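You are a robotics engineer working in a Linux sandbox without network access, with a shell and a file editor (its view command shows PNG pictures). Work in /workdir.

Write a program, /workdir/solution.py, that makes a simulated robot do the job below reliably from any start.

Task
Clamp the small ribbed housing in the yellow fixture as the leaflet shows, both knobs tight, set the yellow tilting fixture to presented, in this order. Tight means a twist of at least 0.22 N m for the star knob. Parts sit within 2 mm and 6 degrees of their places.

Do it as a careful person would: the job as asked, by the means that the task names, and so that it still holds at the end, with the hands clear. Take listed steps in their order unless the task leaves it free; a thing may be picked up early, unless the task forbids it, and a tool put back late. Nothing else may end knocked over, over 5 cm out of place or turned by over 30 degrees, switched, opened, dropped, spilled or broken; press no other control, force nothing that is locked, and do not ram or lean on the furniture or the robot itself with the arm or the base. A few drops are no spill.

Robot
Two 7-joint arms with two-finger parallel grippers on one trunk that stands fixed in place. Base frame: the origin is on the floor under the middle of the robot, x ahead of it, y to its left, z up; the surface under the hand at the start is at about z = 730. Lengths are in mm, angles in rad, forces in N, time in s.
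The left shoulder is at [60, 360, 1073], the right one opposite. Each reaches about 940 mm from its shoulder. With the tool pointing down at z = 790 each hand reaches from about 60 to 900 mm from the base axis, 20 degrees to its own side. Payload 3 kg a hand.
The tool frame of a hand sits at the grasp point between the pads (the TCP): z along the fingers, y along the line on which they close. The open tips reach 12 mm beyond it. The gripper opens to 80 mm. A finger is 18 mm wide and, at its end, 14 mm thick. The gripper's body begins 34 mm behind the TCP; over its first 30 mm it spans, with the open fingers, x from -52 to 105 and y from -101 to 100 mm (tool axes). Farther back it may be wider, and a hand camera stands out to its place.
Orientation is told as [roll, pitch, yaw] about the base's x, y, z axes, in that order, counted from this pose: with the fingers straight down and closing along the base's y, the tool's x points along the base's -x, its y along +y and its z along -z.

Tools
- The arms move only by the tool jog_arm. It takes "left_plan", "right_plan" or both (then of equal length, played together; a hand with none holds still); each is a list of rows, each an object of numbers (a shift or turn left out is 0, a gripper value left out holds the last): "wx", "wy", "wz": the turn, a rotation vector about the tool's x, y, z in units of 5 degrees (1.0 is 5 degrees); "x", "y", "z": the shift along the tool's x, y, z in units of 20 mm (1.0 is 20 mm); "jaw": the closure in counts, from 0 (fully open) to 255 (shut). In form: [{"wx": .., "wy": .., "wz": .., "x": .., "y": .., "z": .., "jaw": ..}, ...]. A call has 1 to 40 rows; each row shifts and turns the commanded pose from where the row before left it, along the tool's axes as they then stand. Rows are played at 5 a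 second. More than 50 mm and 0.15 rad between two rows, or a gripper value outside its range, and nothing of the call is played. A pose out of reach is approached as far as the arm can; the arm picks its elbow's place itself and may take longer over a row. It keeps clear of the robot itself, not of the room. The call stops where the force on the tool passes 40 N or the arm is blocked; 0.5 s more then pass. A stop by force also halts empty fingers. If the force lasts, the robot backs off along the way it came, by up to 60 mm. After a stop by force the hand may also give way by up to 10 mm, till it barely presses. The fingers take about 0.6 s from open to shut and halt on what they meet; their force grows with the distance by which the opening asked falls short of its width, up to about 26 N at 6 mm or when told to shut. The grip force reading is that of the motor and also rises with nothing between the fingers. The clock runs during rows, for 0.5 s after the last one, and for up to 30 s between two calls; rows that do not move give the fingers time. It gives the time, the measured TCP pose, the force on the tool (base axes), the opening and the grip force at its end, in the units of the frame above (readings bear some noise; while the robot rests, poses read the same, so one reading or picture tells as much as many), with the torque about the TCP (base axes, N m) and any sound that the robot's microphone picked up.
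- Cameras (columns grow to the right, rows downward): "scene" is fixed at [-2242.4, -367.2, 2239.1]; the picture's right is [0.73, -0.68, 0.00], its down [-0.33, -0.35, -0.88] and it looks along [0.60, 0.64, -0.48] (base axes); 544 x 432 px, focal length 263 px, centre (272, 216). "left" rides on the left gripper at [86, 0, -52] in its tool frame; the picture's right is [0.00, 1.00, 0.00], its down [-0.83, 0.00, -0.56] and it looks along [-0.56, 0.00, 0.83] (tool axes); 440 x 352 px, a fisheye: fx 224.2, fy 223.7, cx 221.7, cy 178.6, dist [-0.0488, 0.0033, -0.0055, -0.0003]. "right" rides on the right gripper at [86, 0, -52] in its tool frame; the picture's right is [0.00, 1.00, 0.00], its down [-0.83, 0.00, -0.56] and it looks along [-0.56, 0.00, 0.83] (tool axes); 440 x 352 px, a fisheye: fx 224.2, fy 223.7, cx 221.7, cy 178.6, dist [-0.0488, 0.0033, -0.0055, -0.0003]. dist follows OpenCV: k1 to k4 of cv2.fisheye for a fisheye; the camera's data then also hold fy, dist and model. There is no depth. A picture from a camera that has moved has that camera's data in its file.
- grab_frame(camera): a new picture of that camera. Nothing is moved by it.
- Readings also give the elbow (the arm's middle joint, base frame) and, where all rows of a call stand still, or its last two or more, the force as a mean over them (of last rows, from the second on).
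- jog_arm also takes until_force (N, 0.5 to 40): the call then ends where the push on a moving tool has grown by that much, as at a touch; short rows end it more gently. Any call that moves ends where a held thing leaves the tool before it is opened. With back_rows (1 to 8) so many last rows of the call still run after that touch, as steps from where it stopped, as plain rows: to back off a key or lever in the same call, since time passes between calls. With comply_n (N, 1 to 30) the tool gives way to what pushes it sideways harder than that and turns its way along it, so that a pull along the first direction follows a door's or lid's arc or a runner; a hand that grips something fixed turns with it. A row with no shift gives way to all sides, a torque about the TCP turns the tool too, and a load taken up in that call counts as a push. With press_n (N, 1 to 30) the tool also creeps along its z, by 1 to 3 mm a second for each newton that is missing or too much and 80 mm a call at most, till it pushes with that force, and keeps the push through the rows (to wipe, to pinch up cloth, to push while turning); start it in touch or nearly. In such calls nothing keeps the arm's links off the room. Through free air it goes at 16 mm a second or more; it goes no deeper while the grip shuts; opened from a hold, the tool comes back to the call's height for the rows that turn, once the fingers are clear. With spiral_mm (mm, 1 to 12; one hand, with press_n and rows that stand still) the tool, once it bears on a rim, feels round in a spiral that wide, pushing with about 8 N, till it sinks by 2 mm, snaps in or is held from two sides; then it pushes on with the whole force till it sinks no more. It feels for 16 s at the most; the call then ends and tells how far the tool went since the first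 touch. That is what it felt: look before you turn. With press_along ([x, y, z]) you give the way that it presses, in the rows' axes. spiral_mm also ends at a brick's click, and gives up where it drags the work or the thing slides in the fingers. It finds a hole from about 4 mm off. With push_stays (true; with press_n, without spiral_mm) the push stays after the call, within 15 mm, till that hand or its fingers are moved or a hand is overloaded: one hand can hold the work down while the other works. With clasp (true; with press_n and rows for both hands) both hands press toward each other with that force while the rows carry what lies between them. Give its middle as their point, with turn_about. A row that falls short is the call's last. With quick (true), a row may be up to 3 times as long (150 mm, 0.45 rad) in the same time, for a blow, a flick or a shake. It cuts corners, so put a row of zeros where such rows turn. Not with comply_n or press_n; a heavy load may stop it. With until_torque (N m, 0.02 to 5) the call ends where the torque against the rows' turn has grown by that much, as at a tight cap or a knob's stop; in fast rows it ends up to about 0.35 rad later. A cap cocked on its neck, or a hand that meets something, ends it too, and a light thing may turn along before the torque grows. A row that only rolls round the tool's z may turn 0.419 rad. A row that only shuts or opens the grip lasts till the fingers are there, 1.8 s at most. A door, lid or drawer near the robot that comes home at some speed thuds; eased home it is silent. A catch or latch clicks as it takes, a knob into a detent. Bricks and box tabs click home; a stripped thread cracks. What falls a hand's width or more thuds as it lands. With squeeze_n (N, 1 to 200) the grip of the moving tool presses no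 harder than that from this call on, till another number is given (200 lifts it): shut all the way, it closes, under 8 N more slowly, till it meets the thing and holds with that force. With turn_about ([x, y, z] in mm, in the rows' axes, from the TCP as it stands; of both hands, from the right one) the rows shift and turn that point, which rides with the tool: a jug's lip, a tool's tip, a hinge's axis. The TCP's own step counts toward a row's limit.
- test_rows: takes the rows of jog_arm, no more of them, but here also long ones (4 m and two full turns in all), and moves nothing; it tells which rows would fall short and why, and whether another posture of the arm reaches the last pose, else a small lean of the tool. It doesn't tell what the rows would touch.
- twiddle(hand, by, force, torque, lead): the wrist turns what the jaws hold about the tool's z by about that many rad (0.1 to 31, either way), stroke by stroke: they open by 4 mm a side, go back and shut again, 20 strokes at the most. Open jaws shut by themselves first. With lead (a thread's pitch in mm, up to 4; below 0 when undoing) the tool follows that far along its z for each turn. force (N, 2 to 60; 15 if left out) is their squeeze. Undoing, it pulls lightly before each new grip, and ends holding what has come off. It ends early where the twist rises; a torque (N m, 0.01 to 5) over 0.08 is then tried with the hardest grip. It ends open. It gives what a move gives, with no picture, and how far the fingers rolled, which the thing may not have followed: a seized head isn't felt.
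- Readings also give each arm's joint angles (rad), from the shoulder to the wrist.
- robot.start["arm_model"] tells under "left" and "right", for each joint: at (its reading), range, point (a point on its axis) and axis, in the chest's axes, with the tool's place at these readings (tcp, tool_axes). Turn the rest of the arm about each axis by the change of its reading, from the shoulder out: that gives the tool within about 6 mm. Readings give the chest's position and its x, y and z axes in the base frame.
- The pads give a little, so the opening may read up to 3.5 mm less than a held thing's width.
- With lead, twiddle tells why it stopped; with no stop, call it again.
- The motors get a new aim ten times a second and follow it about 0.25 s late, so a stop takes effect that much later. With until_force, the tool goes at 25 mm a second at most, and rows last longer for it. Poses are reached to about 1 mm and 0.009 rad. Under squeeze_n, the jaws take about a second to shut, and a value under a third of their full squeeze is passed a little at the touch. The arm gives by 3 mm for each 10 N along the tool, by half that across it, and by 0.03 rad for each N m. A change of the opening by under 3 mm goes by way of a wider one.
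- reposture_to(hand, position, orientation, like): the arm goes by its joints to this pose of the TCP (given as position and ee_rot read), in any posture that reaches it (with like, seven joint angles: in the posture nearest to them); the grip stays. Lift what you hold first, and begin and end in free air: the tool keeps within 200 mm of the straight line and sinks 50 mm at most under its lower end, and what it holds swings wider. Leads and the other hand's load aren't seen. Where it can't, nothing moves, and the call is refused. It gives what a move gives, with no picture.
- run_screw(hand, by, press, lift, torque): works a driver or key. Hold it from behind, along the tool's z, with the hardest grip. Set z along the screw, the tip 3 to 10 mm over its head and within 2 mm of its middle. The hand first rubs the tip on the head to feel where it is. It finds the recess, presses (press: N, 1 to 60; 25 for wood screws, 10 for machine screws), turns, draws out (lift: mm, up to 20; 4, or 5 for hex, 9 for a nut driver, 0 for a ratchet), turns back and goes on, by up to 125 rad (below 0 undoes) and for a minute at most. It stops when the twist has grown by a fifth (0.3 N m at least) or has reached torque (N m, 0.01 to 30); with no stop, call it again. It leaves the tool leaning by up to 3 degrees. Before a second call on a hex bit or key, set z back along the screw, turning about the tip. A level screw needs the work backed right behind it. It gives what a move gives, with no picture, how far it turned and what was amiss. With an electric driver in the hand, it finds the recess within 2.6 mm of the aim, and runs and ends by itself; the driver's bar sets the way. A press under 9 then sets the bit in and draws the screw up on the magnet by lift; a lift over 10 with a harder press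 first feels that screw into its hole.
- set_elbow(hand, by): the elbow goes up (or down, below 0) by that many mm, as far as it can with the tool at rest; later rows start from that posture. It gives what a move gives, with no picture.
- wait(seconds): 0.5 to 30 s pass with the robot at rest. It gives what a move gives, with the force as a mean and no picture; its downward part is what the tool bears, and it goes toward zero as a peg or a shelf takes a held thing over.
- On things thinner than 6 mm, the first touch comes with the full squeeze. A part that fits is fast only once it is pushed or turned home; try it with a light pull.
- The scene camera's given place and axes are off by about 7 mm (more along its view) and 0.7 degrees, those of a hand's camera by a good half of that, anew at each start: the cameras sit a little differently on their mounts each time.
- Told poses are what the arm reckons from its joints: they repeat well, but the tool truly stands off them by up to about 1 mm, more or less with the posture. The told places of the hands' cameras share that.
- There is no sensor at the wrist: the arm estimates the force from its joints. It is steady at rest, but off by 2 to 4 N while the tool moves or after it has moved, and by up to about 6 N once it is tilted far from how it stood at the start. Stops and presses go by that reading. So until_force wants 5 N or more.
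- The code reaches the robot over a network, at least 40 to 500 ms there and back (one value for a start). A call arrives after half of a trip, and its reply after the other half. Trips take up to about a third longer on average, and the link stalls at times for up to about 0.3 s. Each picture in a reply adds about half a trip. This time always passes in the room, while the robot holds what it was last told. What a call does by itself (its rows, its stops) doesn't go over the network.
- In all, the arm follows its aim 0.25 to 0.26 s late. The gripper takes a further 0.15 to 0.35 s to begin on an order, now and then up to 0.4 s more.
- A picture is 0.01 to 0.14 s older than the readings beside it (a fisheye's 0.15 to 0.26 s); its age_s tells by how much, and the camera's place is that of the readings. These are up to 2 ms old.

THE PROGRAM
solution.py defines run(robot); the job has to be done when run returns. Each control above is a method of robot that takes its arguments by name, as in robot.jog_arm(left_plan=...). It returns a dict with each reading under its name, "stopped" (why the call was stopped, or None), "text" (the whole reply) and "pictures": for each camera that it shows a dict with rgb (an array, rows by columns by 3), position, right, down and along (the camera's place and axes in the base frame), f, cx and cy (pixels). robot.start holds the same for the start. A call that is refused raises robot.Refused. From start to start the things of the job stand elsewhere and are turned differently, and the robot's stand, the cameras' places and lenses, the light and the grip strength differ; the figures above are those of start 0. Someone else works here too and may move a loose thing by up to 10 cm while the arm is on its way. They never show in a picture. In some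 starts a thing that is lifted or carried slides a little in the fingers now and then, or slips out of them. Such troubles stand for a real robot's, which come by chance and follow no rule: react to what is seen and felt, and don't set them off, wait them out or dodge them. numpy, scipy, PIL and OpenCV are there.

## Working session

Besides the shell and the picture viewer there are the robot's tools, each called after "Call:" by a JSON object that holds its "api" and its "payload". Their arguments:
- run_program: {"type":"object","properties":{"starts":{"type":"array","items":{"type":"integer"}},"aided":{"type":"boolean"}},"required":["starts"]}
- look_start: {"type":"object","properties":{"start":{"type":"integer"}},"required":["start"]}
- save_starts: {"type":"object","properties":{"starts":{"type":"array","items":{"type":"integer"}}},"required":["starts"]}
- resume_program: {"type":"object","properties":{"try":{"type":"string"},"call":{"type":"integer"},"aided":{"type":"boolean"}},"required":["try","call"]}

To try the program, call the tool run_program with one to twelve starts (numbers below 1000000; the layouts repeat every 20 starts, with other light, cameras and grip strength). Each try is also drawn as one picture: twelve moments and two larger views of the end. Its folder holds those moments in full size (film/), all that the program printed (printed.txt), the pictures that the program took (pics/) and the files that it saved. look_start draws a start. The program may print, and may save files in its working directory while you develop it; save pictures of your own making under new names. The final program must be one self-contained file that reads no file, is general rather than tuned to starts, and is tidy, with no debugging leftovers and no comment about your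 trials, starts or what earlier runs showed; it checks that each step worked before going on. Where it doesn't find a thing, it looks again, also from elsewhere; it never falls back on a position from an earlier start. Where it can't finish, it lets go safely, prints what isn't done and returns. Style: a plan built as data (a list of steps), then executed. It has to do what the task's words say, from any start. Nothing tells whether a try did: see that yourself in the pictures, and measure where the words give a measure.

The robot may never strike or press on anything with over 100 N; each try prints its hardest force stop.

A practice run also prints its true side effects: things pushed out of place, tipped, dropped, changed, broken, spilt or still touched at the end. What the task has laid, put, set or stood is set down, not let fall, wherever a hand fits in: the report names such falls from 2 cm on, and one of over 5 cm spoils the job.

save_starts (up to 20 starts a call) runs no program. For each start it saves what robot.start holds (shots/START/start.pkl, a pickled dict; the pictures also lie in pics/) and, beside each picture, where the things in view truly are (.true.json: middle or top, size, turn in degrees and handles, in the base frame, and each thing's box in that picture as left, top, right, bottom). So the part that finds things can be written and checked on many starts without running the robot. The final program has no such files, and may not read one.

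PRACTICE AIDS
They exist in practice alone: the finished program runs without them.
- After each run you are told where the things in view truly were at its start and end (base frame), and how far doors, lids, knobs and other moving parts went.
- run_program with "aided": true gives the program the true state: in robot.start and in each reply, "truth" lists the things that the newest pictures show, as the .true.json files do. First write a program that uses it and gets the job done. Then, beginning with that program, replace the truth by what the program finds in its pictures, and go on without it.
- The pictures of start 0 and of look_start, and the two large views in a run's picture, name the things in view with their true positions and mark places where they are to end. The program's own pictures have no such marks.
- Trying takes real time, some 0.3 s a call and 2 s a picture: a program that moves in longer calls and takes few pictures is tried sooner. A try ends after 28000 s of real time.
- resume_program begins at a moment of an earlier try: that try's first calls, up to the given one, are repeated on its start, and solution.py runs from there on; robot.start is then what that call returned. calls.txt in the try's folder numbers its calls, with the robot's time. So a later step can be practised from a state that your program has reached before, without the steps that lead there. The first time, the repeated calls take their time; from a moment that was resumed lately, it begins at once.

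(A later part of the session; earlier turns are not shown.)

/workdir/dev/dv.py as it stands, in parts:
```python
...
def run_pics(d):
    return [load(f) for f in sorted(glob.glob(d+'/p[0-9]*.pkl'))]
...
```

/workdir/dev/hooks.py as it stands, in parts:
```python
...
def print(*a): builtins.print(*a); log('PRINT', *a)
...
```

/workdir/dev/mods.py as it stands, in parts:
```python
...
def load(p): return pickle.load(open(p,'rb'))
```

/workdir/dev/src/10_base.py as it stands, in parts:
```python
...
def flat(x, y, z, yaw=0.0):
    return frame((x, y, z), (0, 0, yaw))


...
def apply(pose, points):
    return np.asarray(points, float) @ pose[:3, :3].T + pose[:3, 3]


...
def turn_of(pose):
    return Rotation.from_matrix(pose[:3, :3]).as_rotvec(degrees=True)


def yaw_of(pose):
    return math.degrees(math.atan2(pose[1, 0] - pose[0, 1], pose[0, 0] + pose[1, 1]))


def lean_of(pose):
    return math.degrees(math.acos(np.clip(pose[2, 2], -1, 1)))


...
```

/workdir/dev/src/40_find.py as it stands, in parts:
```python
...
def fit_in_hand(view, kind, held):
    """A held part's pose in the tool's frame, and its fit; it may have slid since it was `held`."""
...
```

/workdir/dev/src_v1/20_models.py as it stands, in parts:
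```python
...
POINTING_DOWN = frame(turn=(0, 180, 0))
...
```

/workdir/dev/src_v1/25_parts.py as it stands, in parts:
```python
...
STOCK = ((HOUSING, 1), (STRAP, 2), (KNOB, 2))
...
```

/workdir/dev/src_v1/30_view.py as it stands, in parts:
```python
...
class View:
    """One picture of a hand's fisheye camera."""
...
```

```bash
cd /workdir/dev; cat src/80_job.py src/90_plan.py; cat hooks.py; cat ed.py
```

```text
# ---------------------------------------------------------------- the job

PARKING = {"left": tool_at(420, 440, 1100), "right": tool_at(420, -440, 1100)}
KNOB_OPENING, KNOB_GRIP = 52.0, KNOB_TIGHT + 21.0
TURNS_TO_CONTACT = (KNOB_STARTED - KNOB_TIGHT) / THREAD_PITCH
TIGHTENING_TORQUES = (0.48, 0.36)


class Job:
    """The steps of the job. Each raises Trouble if it fails, and can then be tried again."""

    def __init__(self, robot):
        self.robot = robot
        self.arms = [Arm(robot, side) for side in SHOULDERS]
        self.bench = Bench()
        self.load = None
        self.calibrated = set()
        self.rounds = 0
        self.turns = Counter()
        self.tilt = 0.0

    # ------------------------------------------------------------ moving about

    def move(self, arm, goal, width=None, then=()):
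        """Go round all that is known to a pose, setting the jaws on the way."""
        balls = [hand_balls(round(arm.width)), hand_balls(round(arm.width if width is None else width))]
        if self.load and self.load.arm is arm:
            balls += [box.balls(11) for box in placed(self.load.thing.kind.boxes, self.load.held)]
        way = route(arm, arm.pose, goal, np.vstack(balls), self.bench.boxes())
        if way is None or not arm.could_follow([*way, *then]):
            arm.shunned += then[:1]
            raise Trouble(f"the {arm.side} arm finds no way to its goal")
        first, halfway, last, _ = way
        arm.go(first)
        if width is not None and abs(arm.width - width) > 2:
            arm.set_jaws(width)
        arm.go(halfway, last)
        arm.go(goal)

    def park(self, but=None):
        for arm in self.arms:
            if arm is not but and apart(arm.pose, PARKING[arm.side])[0] > 20:
                self.move(arm, PARKING[arm.side])

    def hover(self, arm, pose, width=None, height=HOVER):
        self.park(but=arm)
        self.move(arm, raised(pose, height), width, [pose])

    def descend(self, arm, pose):
        if arm.feel(pose) > 3:
            arm.shunned.append(pose)
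            raise Trouble(f"the {arm.side} hand met something on its way down")

    def let_go(self, arm):
        arm.set_jaws(release_width(arm.width))
        self.load = None
        arm.go(raised(arm.pose, HOVER), step=15)

    def recover(self):
        """After a trouble: set down what is held, and let go of what is fixed."""
        if self.load and self.load.arm.width > 3:
            self.lay_aside()
        self.load = None
        for arm in self.arms:
            if arm.width > 3 and arm.read("gripper_force") > 8:
                arm.set_jaws(release_width(arm.width))
            arm.look()

    # ------------------------------------------------------------ looking about

    def looks_from(self, arm, poses):
        """Pictures from those of some poses that the arm can come to."""
        self.park(but=arm)
        views = []
        for pose in poses:
            try:
                self.move(arm, arm.drawn_in(pose), FULLY_OPEN)
            except Trouble:
                continue
            views.append(arm.look())
        return views

    def overviews(self, arm):
        """Poses high over the arm's half of the table; they differ from round to round."""
        side = np.sign(arm.shoulder[1])
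        x, z, pitch = ((0, 320, 25), (-130, 270, 20), (10, 250, 10))[self.rounds % 3]
        return [self.bench.fixture @ tool_at(x, side * y, z, 0, pitch) for y in (290, 50)]

    def find_fixture(self):
        views = [View(self.robot.start["pictures"][arm.side], arm, arm.width) for arm in self.arms]
        for arm, y in itertools.product(self.arms, (400, 150)):
            if spot_fixture(views) is None:
                arm.go(tool_at(560, np.sign(arm.shoulder[1]) * y, 1150, 0, 10))
                views.append(arm.look())
        self.bench.fixture = spot_fixture(views)
        if self.bench.fixture is None:
            raise Trouble("the fixture is not to be seen")
        self.bench.leaflets = spot_leaflets(views, self.bench.fixture)

    def survey(self):
        """Look over the table with both hands, and learn how their cameras sit on their mounts."""
        bench, views = self.bench, []
        for arm in sorted(self.arms, key=lambda arm: apart(arm.pose, PARKING[arm.side])[0], reverse=True):
            own = self.looks_from(arm, self.overviews(arm))
            if arm not in self.calibrated:
                side = np.sign(arm.shoulder[1])
                close = ((-10, 165, 0), (0, 215, side * 55), (0, 215, -side * 90))
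                own += self.looks_from(arm, [bench.fixture @ tool_at(x, 0, z, yaw) for x, z, yaw in close])
                mount, fixture, support = fit_cameras(own, bench.fixture)
                if support < 0.55 or len(own) < 4:
                    self.rounds += 1
                    raise Trouble(f"the {arm.side} camera's pictures do not fit the fixture")
                arm.mount, bench.fixture = mount, fixture
                self.calibrated.add(arm)
            views += own
        self.rounds += 1
        bench.leaflets = spot_leaflets(views, bench.fixture) or bench.leaflets
        bench.loose = []
        bench.notice(views, bench.fixture, 520)

    def look_for(self, arm, kind, place):
        """Look for a part that is not where it was: from higher up, then all over the table."""
        for view in self.looks_from(arm, [tool_at(*place[:2, 3], TABLE + 210, 0, 20)]):
            self.bench.notice([view], place, 200)
        if self.bench.lacks(kind):
            self.survey()

    # ------------------------------------------------------------ handling parts

    def install(self, seat):
        """Bring a part to its seat, by way of a better place on the table if need be."""
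        for _ in range(8):
            if seat.name in self.bench.seated:
                return
            if self.bench.lacks(seat.kind):
                self.survey()
            carry = easiest_carry(self.arms, self.bench, seat)
            if carry is None:
                self.bench.loose = []
                for arm in self.arms:
                    arm.shunned.clear()
                raise Trouble(f"no {seat.kind.name} is in sight and within reach")
            pose = self.approach(carry)
            if pose is None:
                continue
            if len(carry.trail):
                self.drag(carry, pose)
                continue
            self.take(carry.grasp, pose)
            if carry.seated:
                self.insert(seat, carry.destination)
            else:
                self.lay_down(carry.destination)
        raise Trouble(f"{seat.name} has not come to its seat")

    def approach(self, carry):
        """Hover over a part and look. Returns the tool's pose for it, or None if the plan is stale."""
        bench, grasp = self.bench, carry.grasp
        arm, kind, planned = grasp.arm, grasp.thing.kind, grasp.thing.pose
        self.hover(arm, planned @ inverse(grasp.held), grasp.opening)
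        bench.forget(grasp.thing)
        bench.notice([arm.look()], planned, 150)
        thing, lies = bench.lying_at(kind, planned)
        if thing is None:
            if bench.lacks(kind):
                self.look_for(arm, kind, planned)
            return None
        pose = lies @ inverse(grasp.held)
        if len(carry.trail):
            return carry.trail[0] if apart(pose, carry.trail[0])[0] < 2 else None
        room = approach_gaps(arm, pose[None], grasp.opening, bench.boxes(without=thing))[0]
        return pose if room >= LEAST_GAP else None

    def drag(self, carry, pose):
        arm, kind = carry.grasp.arm, carry.grasp.thing.kind
        self.descend(arm, raised(pose, 5))
        thing, _ = self.bench.lying_at(kind, carry.grasp.thing.pose)
        self.bench.forget(thing)
        if arm.feel(raised(pose, -5), step=3) < 1:
            arm.go(raised(pose, HOVER))
            return self.look_for(arm, kind, pose)
        depth = arm.pose[2, 3] - pose[2, 3] - 1.5
        arm.glide(*raised(carry.trail, depth), until_force=2.5 * TOUCH)
        arm.go(raised(arm.pose, HOVER), step=15)
        self.bench.notice([arm.look()], arm.pose, 150)

    def take(self, grasp, pose):
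        """Grip a part from the hover, and lift it."""
        arm, kind, lies = grasp.arm, grasp.thing.kind, pose @ grasp.held
        self.bench.forget(self.bench.lying_at(kind, lies)[0])
        arm.go(raised(pose, HOVER - 8))
        self.descend(arm, pose)
        width = arm.set_jaws(0)
        if not (abs(width - grasp.grip.width) < 5 if grasp.grip.square else width > 6):
            raise Trouble(f"the {arm.side} hand closed to {width:.0f} mm on the {kind.name}")
        self.load = grasp
        arm.go(raised(pose, HOVER), step=15)

    def measure_load(self):
        """See how the part sits in the fingers. Returns the picture."""
        arm, kind = self.load.arm, self.load.thing.kind
        view = arm.look()
        if arm.width < 3:
            raise Trouble(f"the {kind.name} slipped from the {arm.side} hand")
        held, fit = fit_in_hand(view, kind, self.load.held)
        if fit.support < 0.3:
            raise Trouble(f"the {kind.name} sits oddly in the {arm.side} hand")
        self.load = self.load._replace(held=held)
        return view

    def lay_down(self, place):
        arm, kind = self.load.arm, self.load.thing.kind
        pose = place @ inverse(self.load.held)
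        self.hover(arm, pose)
        if arm.feel(raised(pose, -8)) > 28:
            arm.shunned.append(pose)
            raise Trouble(f"the place for the {kind.name} is not free")
        self.let_go(arm)
        self.bench.notice([arm.look()], place, 150)

    def lay_aside(self):
        boxes = self.bench.boxes()
        places = [flat(*spot, yaw) for spot in free_spots(self.arms, self.bench.fixture, boxes)[:8]
                  for yaw in range(0, 360, 30)]
        ways = carries([self.load], places, boxes, False, 1) if places else []
        if not ways:
            raise Trouble(f"there is no room to set the {self.load.thing.kind.name} down")
        self.lay_down(ways[0].destination)

    def aim(self, seat, place):
        """Bring the held part just over its seat, by sight. Returns its seated pose as seen."""
        arm, in_fixture = self.load.arm, inverse(self.bench.fixture) @ place
        for _ in range(3):
            view = self.measure_load()
            carried = arm.pose @ self.load.held
            place = self.bench.fixture_in(view, [Thing(seat.kind, carried)]) @ in_fixture
            if seat.kind is KNOB:
                place = place @ flat(0, 0, 0, yaw_of(inverse(place) @ carried))
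            distance, angle = apart(carried, raised(place, seat.lead + 6))
            arm.go(raised(place, seat.lead + 6) @ inverse(self.load.held), step=10)
            if distance < 1.5 and angle < 1.5:
                break
        return place

    def insert(self, seat, place):
        """Carry the held part to its seat, slide it home, let go, and look whether it sits."""
        arm = self.load.arm
        self.measure_load()
        self.hover(arm, place @ inverse(self.load.held), height=seat.lead + 16)
        for _ in range(3):
            seen = self.aim(seat, place)
            if arm.slide_on(seen @ inverse(self.load.held)):
                break
            arm.go(raised(seen, seat.lead + 10) @ inverse(self.load.held), step=10)
        else:
            raise Trouble(f"{seat.name} does not slide home")
        self.let_go(arm)
        self.check_seat(arm, seat, flat(*place[:3, 3], yaw_of(seen)))

    def check_seat(self, arm, seat, place):
        view = arm.look()
        expected = self.bench.fixture_in(view, [Thing(seat.kind, place)]) @ inverse(self.bench.fixture) @ place
        blockers = placed(FIXTURE_BLOCKERS, self.bench.fixture) + placed(seat.kind.walls, expected)
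        fits = [fit_near(view, seat.kind.edges, expected @ flat(0, 0, 0, yaw), blockers, (1.5, 1.5, 1.5, 2, 2, 4))[1]
                for yaw in (range(0, 60, 10) if seat.kind is KNOB else [0])]
        fit = max(fits, key=lambda fit: fit.support)
        if fit.support < 0.25:
            raise Trouble(f"{seat.name} is not seen on its seat")
        self.bench.seated[seat.name] = Thing(seat.kind, place)

    # ------------------------------------------------------------ turning the knobs

    def free_yaws(self, seat):
        """The arm that can turn a knob in the longest strokes, and its range of yaw there."""
        x, y, _ = apply(self.bench.fixture, seat.place)
        yaws = np.arange(-240, 241, 5)
        poses = np.array([tool_at(x, y, TABLE + KNOB_GRIP, yaw) for yaw in yaws])
        boxes = fixture_boxes(self.bench.fixture) + [box for pose in self.bench.leaflets for box in placed(LEAFLET, pose)]
        ranges = []
        for arm in self.arms:
            free = approach_gaps(arm, poses, KNOB_OPENING, boxes) >= 6
            for is_free, group in itertools.groupby(zip(free, yaws), key=lambda pair: pair[0]):
                run = [yaw for _, yaw in group]
                if is_free:
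                    middle = poses[np.searchsorted(yaws, np.median(run))]
                    ranges.append((min(run[-1] - run[0], 210) - arm.stretch(middle) / 10, arm, run[0], run[-1]))
        if not ranges:
            raise Trouble(f"no hand has room to turn {seat.name}")
        _, arm, low, high = max(ranges, key=lambda entry: entry[0])
        spare = max(high - low - 210, 0) / 2
        return arm, low + spare, high - spare

    def wind(self, seat, goal, torque, rate):
        """Turn a knob clockwise, stroke by stroke, till it has made so many turns in all.

        Ends sooner, and then returns True, if a fresh grip cannot move it on with this torque.
        """
        arm, low, high = self.free_yaws(seat)
        over = flat(*seat.place[:2], 0)
        pose = tool_at(*(self.bench.fixture @ over)[:2, 3], TABLE + KNOB_GRIP, high)
        self.hover(arm, pose, KNOB_OPENING, 30)
        self.descend(arm, shifted(pose, ((self.bench.fixture_in(arm.look()) - self.bench.fixture) @ over)[:3, 3]))
        firm = False
        while not firm and (left := 360 * (goal - self.turns[seat.name])) > 10:
            arm.roll(arm.coordinates(arm.pose)[6] - high, 20, jaws=KNOB_OPENING)
            if abs(arm.set_jaws(0) - 32) > 5:
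                raise Trouble(f"the {arm.side} hand does not find {seat.name}")
            stopped = arm.roll(min(high - low, left), rate, until_torque=torque)
            turned = high - arm.coordinates(arm.pose)[6]
            self.turns[seat.name] += turned / 360
            firm = bool(stopped) and turned < 10
        self.let_go(arm)
        return firm

    def run_down(self, seat):
        """Screw a knob down till it nearly bears on its strap."""
        self.wind(seat, TURNS_TO_CONTACT - 0.3, 0.35, 20)

    def tighten(self, seat):
        for torque in TIGHTENING_TORQUES:
            if self.wind(seat, self.turns[seat.name] + 2.5, torque, 4):
                break
        else:
            raise Trouble(f"{seat.name} does not come tight")
        arm = self.free_yaws(seat)[0]
        self.check_seat(arm, seat, self.bench.fixture @ flat(*seat.place[:2], KNOB_TIGHT, yaw_of(arm.pose @ POINTING_DOWN)))

    # ------------------------------------------------------------ tilting

    def present(self):
        """Pull the lever toward the robot, up to its stop."""
        fixture = self.bench.fixture

        def on_lever(angle, reach=LEVER_GRIP):
            return fixture @ lever(angle) @ tool_at(0, 0, reach, 0, -10)

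        arc = [on_lever(angle) for angle in np.linspace(self.tilt, LEVER_TRAVEL, 17)]
        arm = min(self.arms, key=lambda arm: arm.stretch(arc[0]))
        self.park(but=arm)
        self.move(arm, on_lever(self.tilt, 190), 50, arc)
        self.descend(arm, arc[0])
        if abs(arm.set_jaws(0) - 22) > 4:
            raise Trouble(f"the {arm.side} hand does not find the lever")
        arm.go(*arc[1:])
        arm.glide(on_lever(LEVER_TRAVEL + 2), step=2, until_force=TOUCH)
        arm.set_jaws(50)
        arm.go(on_lever(LEVER_TRAVEL, 190), step=15)
        arm.go(raised(arm.pose, 80))
        views = self.looks_from(arm, [fixture @ tool_at(-90, y, 290, 0, 5) for y in (-60, 30)])
        self.tilt = tilt_seen(views, fixture)
        if self.tilt < LEVER_TRAVEL - 3:
            raise Trouble(f"the fixture is tilted by only {self.tilt:.0f} degrees")


# ---------------------------------------------------------------- the plan

Step = namedtuple("Step", "text action arguments", defaults=[()])
TRIES = 6

PLAN = [
    Step("find the fixture", Job.find_fixture),
    Step("look over the table", Job.survey),
    Step("set the housing on its pins", Job.install, [ON_PINS]),
    Step("lay the left strap", Job.install, [LEFT_STRAP]),
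    Step("lay the right strap", Job.install, [RIGHT_STRAP]),
    Step("put on the left knob", Job.install, [LEFT_KNOB]),
    Step("run the left knob down", Job.run_down, [LEFT_KNOB]),
    Step("put on the right knob", Job.install, [RIGHT_KNOB]),
    Step("run the right knob down", Job.run_down, [RIGHT_KNOB]),
    Step("tighten the right knob", Job.tighten, [RIGHT_KNOB]),
    Step("tighten the left knob", Job.tighten, [LEFT_KNOB]),
    Step("try the right knob again", Job.tighten, [RIGHT_KNOB]),
    Step("tilt the fixture to presented", Job.present),
    Step("take the hands away", Job.park),
]


def succeeds(action, *arguments):
    try:
        action(*arguments)
    except Trouble as trouble:
        print(f"  trouble: {trouble}")
        return False
    return True


def run(robot):
    job = Job(robot)
    for number, step in enumerate(PLAN):
        for _ in range(TRIES):
            if succeeds(step.action, job, *step.arguments):
                break
            any(succeeds(job.recover) for _ in range(3))
        else:
            succeeds(job.park)
            print("Not done:", "; ".join(step.text for step in PLAN[number:]))
            return
    print("Done: the housing is clamped and the fixture is presented.")


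import pickle, time, builtins
_n = [0]; TAG = ['v', None]; _log = open('log.txt', 'w'); _T = [0, 0]
np.set_printoptions(precision=2, suppress=True, linewidth=200)
def log(*a): _log.write(f'[{_T[1]} {_T[0]:.0f}s] ' + ' '.join(map(str, a)) + '\n'); _log.flush()
def print(*a): builtins.print(*a); log('PRINT', *a)
def _p(T): return f'{np.round(T[:3,3]).astype(int).tolist()}y{yaw_of(T):.0f}'
def _tp(T): return f'{np.round(T[:3,3]).astype(int).tolist()}y{yaw_of(T@POINTING_DOWN):.0f}t{180-lean_of(T):.0f}'
_call = Arm.call
def _c(self, control, **a):
    r = _call(self, control, **a); _T[0] = r.get('t', _T[0]); _T[1] += 1
    if r.get('stopped'): log('  stop', self.side, r['stopped'].split(':')[-1][:34], np.round(self.read('position')).tolist(), 'F', self.read('contact_force'), 'T', self.read('torque'), 'w', self.width)
    for line in r['text'].splitlines():
        if not line.startswith(('left', 'right', 'chest', 'head', 't:', 'stopped', 'truth')) and control != 'grab_frame': log('  TEXT', line[:150])
    return r
Arm.call = _c
_cf = Arm.could_follow
def _c2(self, poses):
    _T[1] += 1; r = _cf(self, poses)
    if not r: log('  cannot follow', self.side, [_tp(p) for p in poses[:5]])
    return r
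Arm.could_follow = _c2
_look = Arm.look
def _save(self):
    view = _look(self); rep = self.reading
    pic = dict(rep['pictures'][self.side], side=self.side, width=self.width, truth=rep.get('truth'), tag=TAG[0], note=TAG[1], mount=self.mount, t=rep['t'], fixture=JOB[0].bench.fixture, held=JOB[0].load and JOB[0].load.held, kind=JOB[0].load and JOB[0].load.thing.kind.name, seated={k: t.pose for k, t in JOB[0].bench.seated.items()}, leaflets=JOB[0].bench.leaflets)
    pickle.dump(pic, open(f'p{_n[0]:03d}.pkl', 'wb')); view.name = _n[0]; _n[0] += 1
    log('  pic', view.name, TAG[0], self.side, _tp(self.pose))
    return view
Arm.look = _save
JOB = []
_init = Job.__init__
def _i(self, robot): _init(self, robot); JOB.append(self)
Job.__init__ = _i
def _wrap(owner, name, after=None, before=None, tag=True):
    f = owner[name] if isinstance(owner, dict) else getattr(owner, name)
    def g(*a, **k):
        old = TAG[0]
        if tag: TAG[0] = name
        if before: log(name, before(*a, **k))
        t0 = time.process_time()
        try: r = f(*a, **k)
        finally: TAG[0] = old
        if after: log('  ' + name, after(r, *a, **k), f'({time.process_time()-t0:.1f})' if time.process_time() - t0 > 1 else '')
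        return r
    if isinstance(owner, dict): owner[name] = g
    else:
        setattr(owner, name, g)
        for i, s in enumerate(PLAN):
            if s.action is f: PLAN[i] = s._replace(action=g)
G = globals()
def _carry(c, *a):
    if c is None: return 'None'
    g = c.grasp
    return f"{g.thing.kind.name} {_p(g.thing.pose)} {g.arm.side} {_tp(g.thing.pose@inverse(g.held))} {tuple(g.grip)} open {g.opening} -> {'seat' if c.seated else 'drag' if len(c.trail) else 'stage'} {_p(c.destination)} cost {c.cost:.1f}"
_wrap(G, 'easiest_carry', _carry, tag=False)
_wrap(G, 'fit_in_hand', lambda r, *a: f'{r[1].values} sup {r[1].support:.2f} n {r[1].count}', tag=False)
_fn = fit_near; _best = []
def fit_near(v, e, *a, **k):
    r = _fn(v, e, *a, **k)
    if e is KNOB.edges and TAG[0] == 'check_seat':
        _best.append(r)
        if len(_best) < 6: return r
        b = max(_best, key=lambda r: r[1].support); _best.clear()
    else: b = r
    log(f"  fit_near {'fixture' if e is FIXTURE_EDGES else 'part'} {b[1].values} sup {b[1].support:.2f} n {b[1].count}")
    return r
_wrap(G, 'fit_cameras', lambda r, *a: f'{r[0][:3,3]} {turn_of(r[0])} F {r[1][:3,3]} {yaw_of(r[1]):.2f} sup {r[2]:.2f}', tag=False)
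_wrap(G, 'spot_leaflets', lambda r, *a: [_p(l) for l in r], tag=False)
_wrap(Bench, 'notice', lambda r, b, *a: ' '.join(t.kind.name[0] + _p(t.pose) for t in b.loose), tag=False)
_wrap(Arm, 'feel', lambda r, *a, **k: f'left {r:.1f}', tag=False)
_wrap(G, 'tilt_seen', lambda r, *a: r, tag=False)
_wrap(Arm, 'set_jaws', lambda r, a, w: f'{w:.0f} -> {r}', tag=False) if False else None
_wrap(Job, 'free_yaws', lambda r, *a: (r[0].side, *r[1:]), tag=False)
_wrap(Job, 'wind', lambda r, j, seat, *a: f'{r} turns {j.turns[seat.name]:.2f} {a}', tag=False)
for _name in ('install', 'run_down', 'tighten'): _wrap(Job, _name, before=lambda j, s, *a: s.name)
for _name in ('survey', 'look_for', 'approach', 'drag', 'take', 'lay_down', 'aim', 'insert', 'check_seat', 'present', 'recover'):
    if hasattr(Job, _name): _wrap(Job, _name, before=lambda *a, **k: '')
def sub(f,a,b,c=1):
    f='/workdir/dev/'+f; s=open(f).read(); assert a in s,(f,a); open(f,'w').write(s.replace(a,b,c))
def cut(f,a,b,new):
    f='/workdir/dev/'+f; s=open(f).read(); i=s.index(a); j=s.index(b,i) if b else len(s); open(f,'w').write(s[:i]+new+s[j:])
```

```bash
cd /workdir/dev; echo ------; cat mods.py dv.py; echo ------; cat layouts.py; echo -----; cat t14.py; echo -----; cat t17.py; echo ----; cat t8.py; ls ../runs; ls ../runs/029* | head -30
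```

```text
------
import glob,pickle,sys,types,os
HERE=os.path.dirname(os.path.abspath(__file__))
def source(): return ''.join(open(f).read() for f in sorted(glob.glob(HERE+'/src/*.py')))
def inject(g):
    for f in sorted(glob.glob(HERE+'/src/*.py')): exec(compile(open(f).read(),f,'exec'),g)
def load(p): return pickle.load(open(p,'rb'))
from mods import *
inject(globals())
import time,json
np.set_printoptions(precision=2,suppress=True,linewidth=160)
def area(o): return 0.5*np.sum(o[:,0]*np.roll(o[:,1],-1)-o[:,1]*np.roll(o[:,0],-1))
def show(v,gain=110): return np.clip(v.rgb[...,::-1]*gain,0,255).astype(np.uint8)
def dots(im,uv,col=(0,0,255),r=6):
    for u in uv: cv2.circle(im,tuple(np.round(np.asarray(u)*8).astype(int)),r,col,-1,cv2.LINE_AA,3)
    return im
def draw(v,items,sc=2,gain=110):
    im=cv2.resize(show(v,gain),None,fx=sc,fy=sc,interpolation=cv2.INTER_CUBIC)
    for k,(e,T) in enumerate(items): dots(im,(v.project(apply(T,e.points))+.5)*sc-.5,[(0,0,255),(0,255,0),(255,128,0)][k%3])
    return im
def crop(v,T,e,size=300,gain=110,more=()):
    uv=v.project(apply(T,e.points)); c=(uv.min(0)+uv.max(0))/2; r=max(np.ptp(uv,axis=0).max()*0.65,20); sc=size/2/r
    M=np.array([[sc,0,size/2-sc*c[0]],[0,sc,size/2-sc*c[1]]])
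    im=cv2.warpAffine(show(v,gain),M,(size,size),flags=cv2.INTER_CUBIC)
    for e2,T2 in more: dots(im,v.project(apply(T2,e2.points))@M[:,:2].T+M[:,2],(0,255,0),5)
    return dots(im,uv@M[:,:2].T+M[:,2],r=5)
def ortho(v,T,z,xr,yr,res):
    ch=Chart(xr,yr,res); im=v.colours(v.project(apply(T,ch.points(z))))
    return im.transpose(1,0,2)
def label(im,s): cv2.putText(im,s,(3,13),0,0.42,(0,255,255),1); return im
def sheet(ims,cols,out='a.png'):
    ims=list(ims)
    while len(ims)%cols: ims.append(np.zeros_like(ims[0]))
    cv2.imwrite(out,np.vstack([np.hstack(ims[i:i+cols]) for i in range(0,len(ims),cols)]))
KINDS={'small ribbed housing':HOUSING,'clamp strap':STRAP,'star knob':KNOB}
def true_pose(t): return flat(t['centre'][0],t['centre'][1],t['foot_top_z'][0],t['yaw'])
def run_pics(d):
    return [load(f) for f in sorted(glob.glob(d+'/p[0-9]*.pkl'))]
def all_truth(pics):
    seen={}
    for p in pics:
        for t in p['truth'] or []: seen[(t['name'],tuple(t['centre']))]=t
    return list(seen.values())
def true_fixture(pics):
    t=[t for t in all_truth(pics) if 'pivot' in t][0]; return flat(*t['pivot'][:2],730)
def calibrated(d):
    pics=run_pics(d); arms={s:types.SimpleNamespace(mount=np.eye(4),side=s) for s in ('left','right')}
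    views=[View(p,arms[p['side']],p['width']) for p in pics]
    for k,(v,p) in enumerate(zip(views,pics)): v.pic=p; v.name=k
    F=true_fixture(pics)
    for s,a in arms.items():
        a.mount,F,sup=fit_cameras([v for v in views if v.arm is a and v.pic['tag'] in ('survey','cal')][:5],F@flat(4,-3,0,1))
    return pics,views,F
------
from dv import *
def fake_robot(): return types.SimpleNamespace(start=load('../shots/0/start.pkl'))
def layout(s):
    tr={}
    for c in ('left','right','scene'):
        for x in json.load(open(f'../shots/{s}/pics/000_{c}.true.json'))['things']: tr[(x['name'],tuple(x['centre']))]=x
    F=flat(*[x for x in tr.values() if 'pivot' in x][0]['pivot'][:2],730)
    st=load(f'../shots/{s}/start.pkl'); arm=types.SimpleNamespace(mount=np.eye(4))
    views=[View(st['pictures'][h],arm,80) for h in ('left','right')]
    L=spot_leaflets(views,F)
    return F,L,[Thing(KINDS[x['name']],true_pose(x)) for x in tr.values() if x['name'] in KINDS]
if __name__=='__main__':
    out=[]
    for s in range(20):
        F,L,T=layout(s); out.append((F,L,[(t.kind.name,t.pose) for t in T])); print(s,[(np.round(l[:2,3]-F[:2,3]).tolist(),round(yaw_of(l))) for l in L],end=' | ')
    pickle.dump(out,open('layouts.pkl','wb'))
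-----
from dv import *
import sys
def views_of(d):
    out=[]
    for k,p in enumerate(run_pics(d)):
        v=View(p,types.SimpleNamespace(mount=p['mount'],side=p['side']),p['width']); v.pic=p; v.name=k; out.append(v)
    return out
if __name__=='__main__':
    vs=views_of('../runs/023_start17'); ims=[]
    for k in (28,30,34,46,48):
        v=vs[k]; p=v.pic
        held,fit=fit_in_hand(v,KNOB,p['held']); T=v.tool@held
        tr=[t for t in p['truth'] if t['name']=='star knob']
        print(k,fit,apply(T,[0,0,10.5]),lean_of(T),[(t['centre'],t['foot_top_z']) for t in tr])
        e=v.facing(KNOB.edges,T,placed(KNOB.walls,T))
        ims+= [crop(v,T,e,400,220)]
        ims+= [crop(v,T,e[:0]+e[np.array([e.points[:,0].argmin(),e.points[:,0].argmax(),e.points[:,1].argmin(),e.points[:,1].argmax()])],400,220)]
    sheet(ims,4)
-----
from t14 import *
class Fake:
    Refused=RuntimeError
    def __init__(s):
        s.start={}
        for side in SHOULDERS:
            s.start.update({side+'_position':PARKING[side][:3,3],side+'_ee_rot':[0,0,0],side+'_gripper_width':80})
def bench_of(p):
    b=Bench(); b.fixture=p['fixture']; b.leaflets=p['leaflets']
    b.seated={k:Thing(HOUSING if 'hous' in k else STRAP if 'strap' in k else KNOB,T) for k,T in p['seated'].items()}
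    return b
if __name__=='__main__':
  for d,k in (('40',29),('49',35)):
    v=views_of('../runs/029_start'+d)[k]; p=v.pic; b=bench_of(p); arm=Arm(Fake(),p['side'])
    balls=np.vstack([hand_balls(33)]+[x.balls(11) for x in placed(KNOB.boxes,p['held'])])
    ps=np.array([raised(v.tool,h) for h in range(0,200,20)])
    print(arm.clearances(ps,balls,b.boxes()), arm.reaches(ps,10), arm.wrist(v.tool)[1])
    for i,box in enumerate(b.boxes()):
        c=arm.clearances(ps,balls,[box])
        if c.min()<8: print(i,box.extents,c)
----
from layouts import *
import sys
arms=[Arm(fake_robot(),s) for s in ('left','right')]
K={k.name:k for k,n in STOCK}
def desc(c):
    g=c.grasp; T=g.thing.pose@inverse(g.held)
    return f"{g.arm.side[0]}{180-lean_of(T):.0f}{'' if c.seated else 'S'}{'D'+str(np.round(c.destination[:2,3]-g.thing.pose[:2,3]).astype(int).tolist()) if g.grip is FINGERTIP else '' if g.grip.square else 'x'}:{c.cost:.1f}"
def simulate(F,L,loose):
    fitted=[]; out=[]
    for seat in (ON_PINS,strap_seat(1),strap_seat(-1),knob_seat(1),knob_seat(-1)):
      for hop in range(4):
        ways=[]
        for t in loose:
            if t.kind is seat.kind:
                B=fixture_boxes(F)+[b for l in L for b in placed(LEAFLET,l)]+boxes_of(fitted+[u for u in loose if u is not t])
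                ways+=ways_to_seat(arms,t,seat,F,B)[:1]
        if not ways: out.append('NONE'); break
        w=min(ways,key=lambda c:c.cost); out.append(desc(w)); loose=[u for u in loose if u is not w.grasp.thing]
        if w.seated: break
        loose.append(Thing(seat.kind,w.destination))
      fitted.append(Thing(seat.kind,F@flat(*seat.place,-90)))
    return out
if __name__=='__main__':
  for s,(F,L,T) in enumerate(load('layouts.pkl')):
    if len(sys.argv)>1 and str(s) not in sys.argv[1:]: continue
    t0=time.time(); print(s,*simulate(F,L,[Thing(K[n],p) for n,p in T]),round(time.time()-t0,1),flush=True)
002_start1
003_start0
004_start6
005_start6
006_start6
007_start6
008_start6
008_start8
009_start17
009_start6
009_start8
010_start17
011_start17
012_start17
013_start17
014_start0
014_start16
015_start0
015_start16
016_start21
016_start22
016_start23
016_start24
016_start25
016_start26
016_start27
016_start28
016_start29
017_start8
018_start8
019_start8
020_start8
021_start8
022_start8
023_start17
024_start17
025_start17
026_start17
027_start17
028_start17
028_start6
028_start8
029_start40
029_start41
029_start42
029_start43
029_start44
029_start45
029_start47
029_start49
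029_start50
029_start52
029_start54
029_start56
030_start56
../runs/029_start40:
calls.txt
film
film.png
log.txt
p000.pkl
p001.pkl
p002.pkl
p003.pkl
p004.pkl
p005.pkl
p006.pkl
p007.pkl
p008.pkl
p009.pkl
p010.pkl
p011.pkl
p012.pkl
p013.pkl
p014.pkl
p015.pkl
p016.pkl
p017.pkl
p018.pkl
p019.pkl
p020.pkl
p021.pkl
p022.pkl
p023.pkl
p024.pkl
```

```bash
cd /workdir/dev; grep -h "  stop" ../runs/029_*/log.txt | sed -E 's/^\[[^]]*\] +stop (left|right) //; s/ \[.*//' | sort | uniq -c | sort -rn | head; grep -h "fit_cameras" ../runs/029_*/log.txt | sed -E 's/.*sup //' | sort | tr '\n' ' '; echo; cat > t18.py <<'E'
from t14 import *
import glob
K={k.name:k for k,n in STOCK}; TN={'housing':'small ribbed housing','strap':'clamp strap','knob':'star knob'}
def collect():
    out=[]
    for d in sorted(glob.glob('../runs/02[3-9]_*')):
        prev=None
        for k,p in enumerate(run_pics(d)):
            if p.get('held') is None or not p.get('truth'): prev=None; continue
            v=View(p,types.SimpleNamespace(mount=p['mount'],side=p['side']),p['width'])
            kind=K[p['kind']]; c=apply(v.tool@p['held'],[0,0,kind.height/2])
            tr=[t for t in p['truth'] if t['name']==TN[kind.name]]
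            if not tr or p['width']<3: continue
            t=min(tr,key=lambda t:np.linalg.norm(np.array(t['centre'])-c))
            if prev is None: first=p['held']
            prev=k
            out.append(dict(run=d[-11:].strip('/'),k=k,pic={a:b for a,b in p.items() if a!='truth'},truth=t,first=first))
    return out
if __name__=='__main__':
    o=collect(); pickle.dump(o,open('held.pkl','wb')); print(len(o),Counter(x['pic']['kind'] for x in o)); print(o[0]['truth'])
E
python t18.py
```

```text
    119  the force on the tool changed by 
     39  the torque grew by the amount ask
      6  the arm was blocked (forearm on s
      6  it sank and bears again, or is he
      3  the arm was blocked; the commande
      1  the held thing left the tool; the
0.44  0.72  0.78  0.78  0.79  0.79  0.79  0.80  0.80  0.81  0.81  0.81  0.82  0.82  0.82  0.83  0.83  0.83  0.84  0.84  0.84  0.85  0.85  0.85  0.87  
229 Counter({'strap': 101, 'knob': 77, 'housing': 51})
{'name': 'small ribbed housing', 'centre': [391.0, 287.0, 812.0], 'size': [122.0, 57.0, 44.0], 'yaw': -63.0, 'tilt': 0, 'foot_top_z': [790.0, 834.0]}
```

```bash
cd /workdir/dev; cat > t19.py <<'E'
from t18 import *
def ev(x):
    p=x['pic']; v=View(p,types.SimpleNamespace(mount=p['mount'],side=p['side']),p['width']); kind=K[p['kind']]
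    held,fit=fit_in_hand(v,kind,p['held']); T=v.tool@held
    err=v.tool[:3,:3].T@(apply(T,[0,0,kind.height/2])-np.array(x['truth']['centre']))
    # level error in hand-yaw axes
    yaw=yaw_of(v.tool@POINTING_DOWN); e=apply(flat(0,0,0,-yaw),apply(T,[0,0,kind.height/2])-np.array(x['truth']['centre']))
    tilt=turn_of(flat(0,0,0,-yaw)@v.tool@POINTING_DOWN)[1]
    return dict(e=e,lean=lean_of(T),tl=x['truth']['tilt'],fit=fit,tilt=tilt,v=v,T=T)
if __name__=='__main__':
    name=sys.argv[1]; rows=[]
    for x in load('held.pkl'):
        if x['pic']['kind']!=name: continue
        r=ev(x); rows.append(np.r_[r['e'],r['lean']-r['tl'],r['fit'].support])
        if len(sys.argv)>2 or np.abs(r['e']).max()>2.5 or abs(r['lean']-r['tl'])>3: print(x['run'],x['k'],f"tilt {r['tilt']:.0f}",r['e'],f"lean {r['lean']:.1f}/{r['tl']}",r['fit'].values,f"{r['fit'].support:.2f}",r['fit'].count)
    rows=np.array(rows); print('mean',rows.mean(0),'sd',rows.std(0),'min sup',rows[:,4].min())
E
time python t19.py knob all
```

```text
023_start17 28 tilt -10 [-0.59 -0.08  0.59] lean 0.7/0 [-0.59 -0.13 -1.02 -0.21  0.17  2.77] 0.43 169
023_start17 29 tilt -10 [-2.91  0.04  0.31] lean 1.0/0 [ 2.34  0.42 -0.65 -0.09 -0.97 -1.35] 0.49 167
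023_start17 30 tilt -9 [-3.27  0.09  0.64] lean 0.2/1 [ 0.4   0.06 -0.2   0.01  0.13 -0.25] 0.47 167
023_start17 31 tilt -9 [ 2.49 -0.74 -1.16] lean 1.4/1 [-4.87 -0.24  2.53  0.04  1.06 -1.67] 0.50 168
023_start17 32 tilt -9 [ 0.63  0.08 -1.11] lean 2.2/1 [-3.89 -0.23  1.72  0.02  2.11  1.22] 0.48 169
023_start17 33 tilt -9 [-2.88 -0.39  0.21] lean 0.3/1 [-0.17 -0.17  0.11 -0.12 -0.14 -0.67] 0.48 169
023_start17 34 tilt -9 [-2.4  -0.75  0.05] lean 0.2/1 [-0.    0.05 -0.   -0.13 -0.13 -0.25] 0.47 168
023_start17 39 tilt 0 [-2.44  0.57 -0.55] lean 1.0/0 [ 0.52 -0.31  0.85  0.1  -1.15  0.35] 0.55 166
023_start17 40 tilt 1 [-0.93  0.6  -0.77] lean 0.6/1 [-0.15 -0.08  0.15 -0.21  0.38 -0.48] 0.52 169
023_start17 41 tilt 1 [-1.26  1.2   0.34] lean 0.4/0 [ 0.03 -0.02 -0.04 -0.24 -0.25 -0.2 ] 0.59 169
023_start17 46 tilt 10 [-1.25  1.33  0.01] lean 0.3/0 [ 0.26 -0.36  0.38  0.26 -0.12  0.07] 0.63 164
023_start17 47 tilt 10 [-1.61  0.63 -0.46] lean 0.6/1 [-0.21 -0.18  0.14 -0.51 -0.41 -0.02] 0.57 163
023_start17 48 tilt 10 [-1.41  0.26 -0.35] lean 0.9/0 [-0.05 -0.15  0.06 -0.36 -0.15 -0.14] 0.57 162
028_start17 29 tilt 0 [-0.38  0.72 -0.69] lean 0.6/0 [ 0.6  -0.31  0.71  0.1  -0.71  0.67] 0.53 169
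028_start17 30 tilt 1 [-1.94  1.34  0.01] lean 0.4/1 [-0.1   0.27 -0.04 -0.09  0.24 -0.46] 0.54 168
028_start17 31 tilt 1 [-2.02  0.69  0.2 ] lean 0.4/1 [ 0.14 -0.15 -0.04 -0.04  0.12  0.2 ] 0.59 169
028_start17 35 tilt -10 [ 5.46 -0.08 -2.32] lean 1.2/0 [-6.27  0.32  3.   -0.96  0.13  1.04] 0.52 175
028_start17 36 tilt -10 [ 2.13  0.24 -0.8 ] lean 1.0/1 [ 2.68 -0.18 -1.78  0.37  1.1  -1.02] 0.62 173
028_start17 37 tilt -11 [ 2.54  0.24 -1.04] lean 0.3/1 [-0.11  0.06  0.11  0.19  0.11  0.36] 0.60 174
028_start6 45 tilt 0 [-1.42  0.33  0.3 ] lean 0.8/0 [ 0.86 -0.01  0.21  0.3  -0.83  0.55] 0.56 169
028_start6 46 tilt 0 [-1.79  1.09  0.33] lean 0.3/0 [-0.27  0.07  0.23  0.23  0.16  0.28] 0.57 170
028_start6 47 tilt 0 [-1.76  1.02  0.61] lean 0.4/0 [ 0.04 -0.06  0.05  0.01 -0.19 -0.18] 0.56 170
028_start6 51 tilt -5 [1.83 1.23 0.14] lean 1.3/0 [-1.93  0.98  1.54  0.17  1.15  0.43] 0.49 169
028_start6 52 tilt -4 [ 1.74  1.15 -0.68] lean 1.5/1 [-4.09 -0.18  1.74  0.14  1.68 -0.04] 0.54 169
028_start6 53 tilt -5 [ 1.08  0.53 -0.58] lean 0.9/1 [-3.76 -0.05  1.69  0.01  1.08 -0.13] 0.48 169
028_start8 27 tilt -0 [-0.84  0.89 -0.09] lean 0.8/0 [ 0.39  1.02  0.61  0.37 -0.54  0.05] 0.56 175
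028_start8 28 tilt 0 [-2.27  1.49  0.99] lean 0.2/1 [ 1.35  0.37  1.17 -0.08 -0.03 -2.2 ] 0.55 173
028_start8 29 tilt 1 [-0.71  1.12  0.21] lean 0.6/0 [-0.82 -0.12  0.59  0.13 -0.49  0.58] 0.53 175
028_start8 35 tilt 0 [-1.28  0.47  0.32] lean 0.3/0 [ 1.15  0.96 -0.64 -0.17 -0.31  0.74] 0.53 169
028_start8 36 tilt 0 [-1.02  0.5   0.55] lean 0.7/0 [-0.23  0.    0.31  0.14 -0.28  2.52] 0.53 170
028_start8 37 tilt 1 [-1.68  1.46  0.77] lean 1.1/1 [ 0.19  0.18 -0.24  0.4   0.99  0.66] 0.54 171
029_start40 29 tilt 0 [-0.43  0.85  0.09] lean 0.6/0 [ 1.34 -0.1   3.55  0.19 -0.84  1.75] 0.54 173
029_start41 30 tilt 0 [-2.21 -0.35  0.81] lean 0.9/0 [ 2.18  0.93 -0.63 -0.17 -0.85  0.06] 0.55 168
029_start41 31 tilt 1 [-3.08  1.27  1.24] lean 1.2/1 [ 0.9   0.24 -0.56  0.16  0.9   0.03] 0.59 168
029_start41 32 tilt 0 [-2.13  1.26  1.37] lean 0.4/0 [ 0.04  0.05 -0.08 -0.04  0.25 -0.36] 0.61 168
029_start41 36 tilt -0 [ 2.33  0.77 -0.82] lean 0.8/0 [-2.98  0.91  1.31  0.71  0.98  2.12] 0.46 173
029_start41 37 tilt -4 [-1.16  1.43 -0.07] lean 4.8/4 [-5.62  0.02  4.04  0.47 -4.96  0.59] 0.56 176
029_start41 38 tilt 0 [-1.96  1.96  0.71] lean 0.2/1 [ 0.64  0.4  -0.56 -0.23  0.12 -0.07] 0.55 174
029_start42 33 tilt -0 [-5.08  1.45  1.81] lean 0.2/0 [ 4.41  1.22 -2.17  0.03 -0.1   0.52] 0.46 174
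029_start42 34 tilt 1 [-0.89  0.3   0.16] lean 0.5/1 [-0.14  0.28  0.19  0.16  0.51 -0.74] 0.49 174
029_start42 35 tilt 1 [-1.44  0.47 -0.29] lean 0.3/1 [-0.07 -0.04  0.02 -0.03 -0.21 -0.07] 0.52 174
029_start42 39 tilt -0 [-0.29  1.36 -0.73] lean 1.0/0 [ 0.58  0.77 -0.25 -0.1  -0.85  0.44] 0.54 171
029_start42 40 tilt 1 [ 0.34  1.22 -0.35] lean 0.5/1 [0.09 0.2  0.01 0.27 0.4  0.07] 0.51 174
029_start42 41 tilt 0 [ 0.19  0.35 -0.12] lean 0.4/1 [ 0.18  0.09 -0.22  0.28  0.28 -0.11] 0.51 175
029_start43 30 tilt -0 [-2.27 -1.67  0.31] lean 1.6/0 [ 1.27 -0.94 -0.21 -0.21 -1.45  0.65] 0.45 171
029_start43 31 tilt 1 [-2.4  -1.3   0.66] lean 0.6/2 [ 0.49  0.16 -0.22  0.3   0.6   0.34] 0.49 170
029_start43 32 tilt 0 [-2.55 -1.62  1.06] lean 0.6/1 [-0.56 -0.25  0.31 -0.1  -0.45 -0.21] 0.50 170
029_start43 36 tilt 0 [-1.01  0.4   0.51] lean 0.6/0 [ 0.86  0.32  0.57  0.03 -0.68  0.1 ] 0.51 177
029_start43 37 tilt 1 [-0.65  0.71 -0.61] lean 0.7/1 [-0.45  0.19  0.33  0.26 -0.51  0.99] 0.53 175
029_start43 38 tilt 1 [-1.57  1.41  0.68] lean 0.6/1 [ 0.75  0.32 -0.55 -0.24  0.72 -1.25] 0.53 180
029_start44 28 tilt -0 [-2.85  0.68 -0.86] lean 1.3/0 [ 1.59  0.74  0.85  0.35 -1.01  0.69] 0.51 174
029_start44 29 tilt 1 [-2.3   1.03 -0.96] lean 0.1/1 [0.04 0.1  0.07 0.13 0.08 0.22] 0.53 174
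029_start44 30 tilt 1 [-3.25  1.43 -0.35] lean 0.2/1 [ 0.36 -0.05 -0.29  0.01  0.18 -0.38] 0.56 174
029_start44 34 tilt -0 [-1.71  0.88  0.02] lean 1.3/0 [ 0.73  0.69  0.52  0.4  -0.84 -1.11] 0.47 174
029_start44 35 tilt 0 [-3.2   1.35 -0.65] lean 0.6/1 [-1.35 -0.35  1.13 -0.28 -0.65  0.4 ] 0.55 175
029_start44 36 tilt 1 [-2.67  1.29 -0.5 ] lean 0.1/1 [-0.12  0.03  0.03  0.15  0.14 -0.35] 0.49 175
029_start45 29 tilt 0 [-4.21  1.41  2.71] lean 0.5/0 [ 3.62  0.34 -3.4  -0.37  0.37  4.87] 0.39 169
029_start45 30 tilt -1 [-1.62 -0.15  0.53] lean 2.4/2 [-2.98  0.51  2.52  0.48 -2.65 -3.31] 0.52 168
029_start45 31 tilt 1 [-2.07 -0.14  0.27] lean 0.2/1 [-0.07 -0.22  0.08 -0.28 -0.09 -0.15] 0.59 169
029_start45 35 tilt 0 [ 0.53  1.2  -0.65] lean 0.4/0 [-1.49  0.61  1.02 -0.19  0.02 -1.11] 0.50 171
029_start45 36 tilt 0 [-1.11 -0.56 -0.54] lean 1.4/1 [ 2.07 -0.15 -0.02 -0.24 -1.67 -0.85] 0.54 170
029_start45 37 tilt 1 [-1.35 -0.66 -0.5 ] lean 0.4/0 [-0.28  0.05  0.24  0.31  0.44  0.29] 0.54 171
029_start49 29 tilt 0 [-3.12 -0.97  0.72] lean 1.2/0 [ 1.47 -0.36 -0.44 -0.27 -1.24  0.  ] 0.44 167
029_start49 30 tilt 1 [-1.26 -1.1  -0.06] lean 0.4/1 [-0.85  0.38  0.82 -0.02  0.2  -5.3 ] 0.56 167
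029_start49 31 tilt 1 [-2.01 -1.11 -0.32] lean 0.3/1 [ 0.06 -0.06 -0.01 -0.23  0.   -0.18] 0.60 167
029_start49 35 tilt -10 [ 2.06 -0.39 -0.17] lean 1.3/0 [-1.02  0.45 -0.3   0.88  0.93  0.81] 0.55 173
029_start52 47 tilt -20 [ 2.31 -0.15 -0.65] lean 1.2/0 [-3.66 -0.73  3.12  0.08  0.98  1.09] 0.63 177
029_start52 48 tilt -22 [-3.08  0.14 -4.06] lean 12.7/2 [-1.82  0.43  4.93  0.26 12.6  -6.28] 0.39 184
029_start52 49 tilt -34 [-7.85 -0.04 -4.56] lean 2.8/14 [-1.63  0.18  1.68  0.08  0.53 -5.18] 0.50 181
029_start52 50 tilt -34 [-8.09 -0.34 -4.98] lean 0.4/15 [ 0.32 -0.22 -0.23 -0.11  0.31  0.3 ] 0.46 115
029_start54 39 tilt 0 [-0.18 -0.74  0.68] lean 1.4/0 [ 0.63 -0.34  0.19 -0.54 -1.41 -0.04] 0.53 168
029_start54 40 tilt 2 [-1.3   0.52 -0.36] lean 0.6/2 [-1.37 -0.02  1.09  0.03  0.39  0.12] 0.56 170
029_start54 41 tilt 1 [-1.1   0.09 -0.56] lean 0.3/1 [ 0.1  -0.01 -0.1  -0.14  0.02 -0.27] 0.55 171
029_start54 42 tilt 1 [-1.96  0.13 -0.97] lean 0.1/1 [ 0.1  -0.04 -0.05 -0.13  0.   -0.08] 0.57 171
029_start54 46 tilt 0 [-2.43  0.05  0.97] lean 0.9/0 [ 0.64  0.11  0.   -0.41 -1.06 -0.85] 0.51 169
029_start54 47 tilt 1 [-2.   -0.45  0.95] lean 0.5/1 [ 0.    0.29  0.08  0.4   0.42 -0.1 ] 0.57 168
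029_start54 48 tilt 1 [-1.06 -0.72  0.35] lean 0.3/0 [-0.65 -0.47  0.36  0.08 -0.34  0.75] 0.57 168
mean [-1.34  0.39 -0.16 -0.05  0.53] sd [2.05 0.83 1.16 2.55 0.05] min sup 0.3926070218654255
real	0m16.618s
user	0m15.373s
sys	0m0.835s
```

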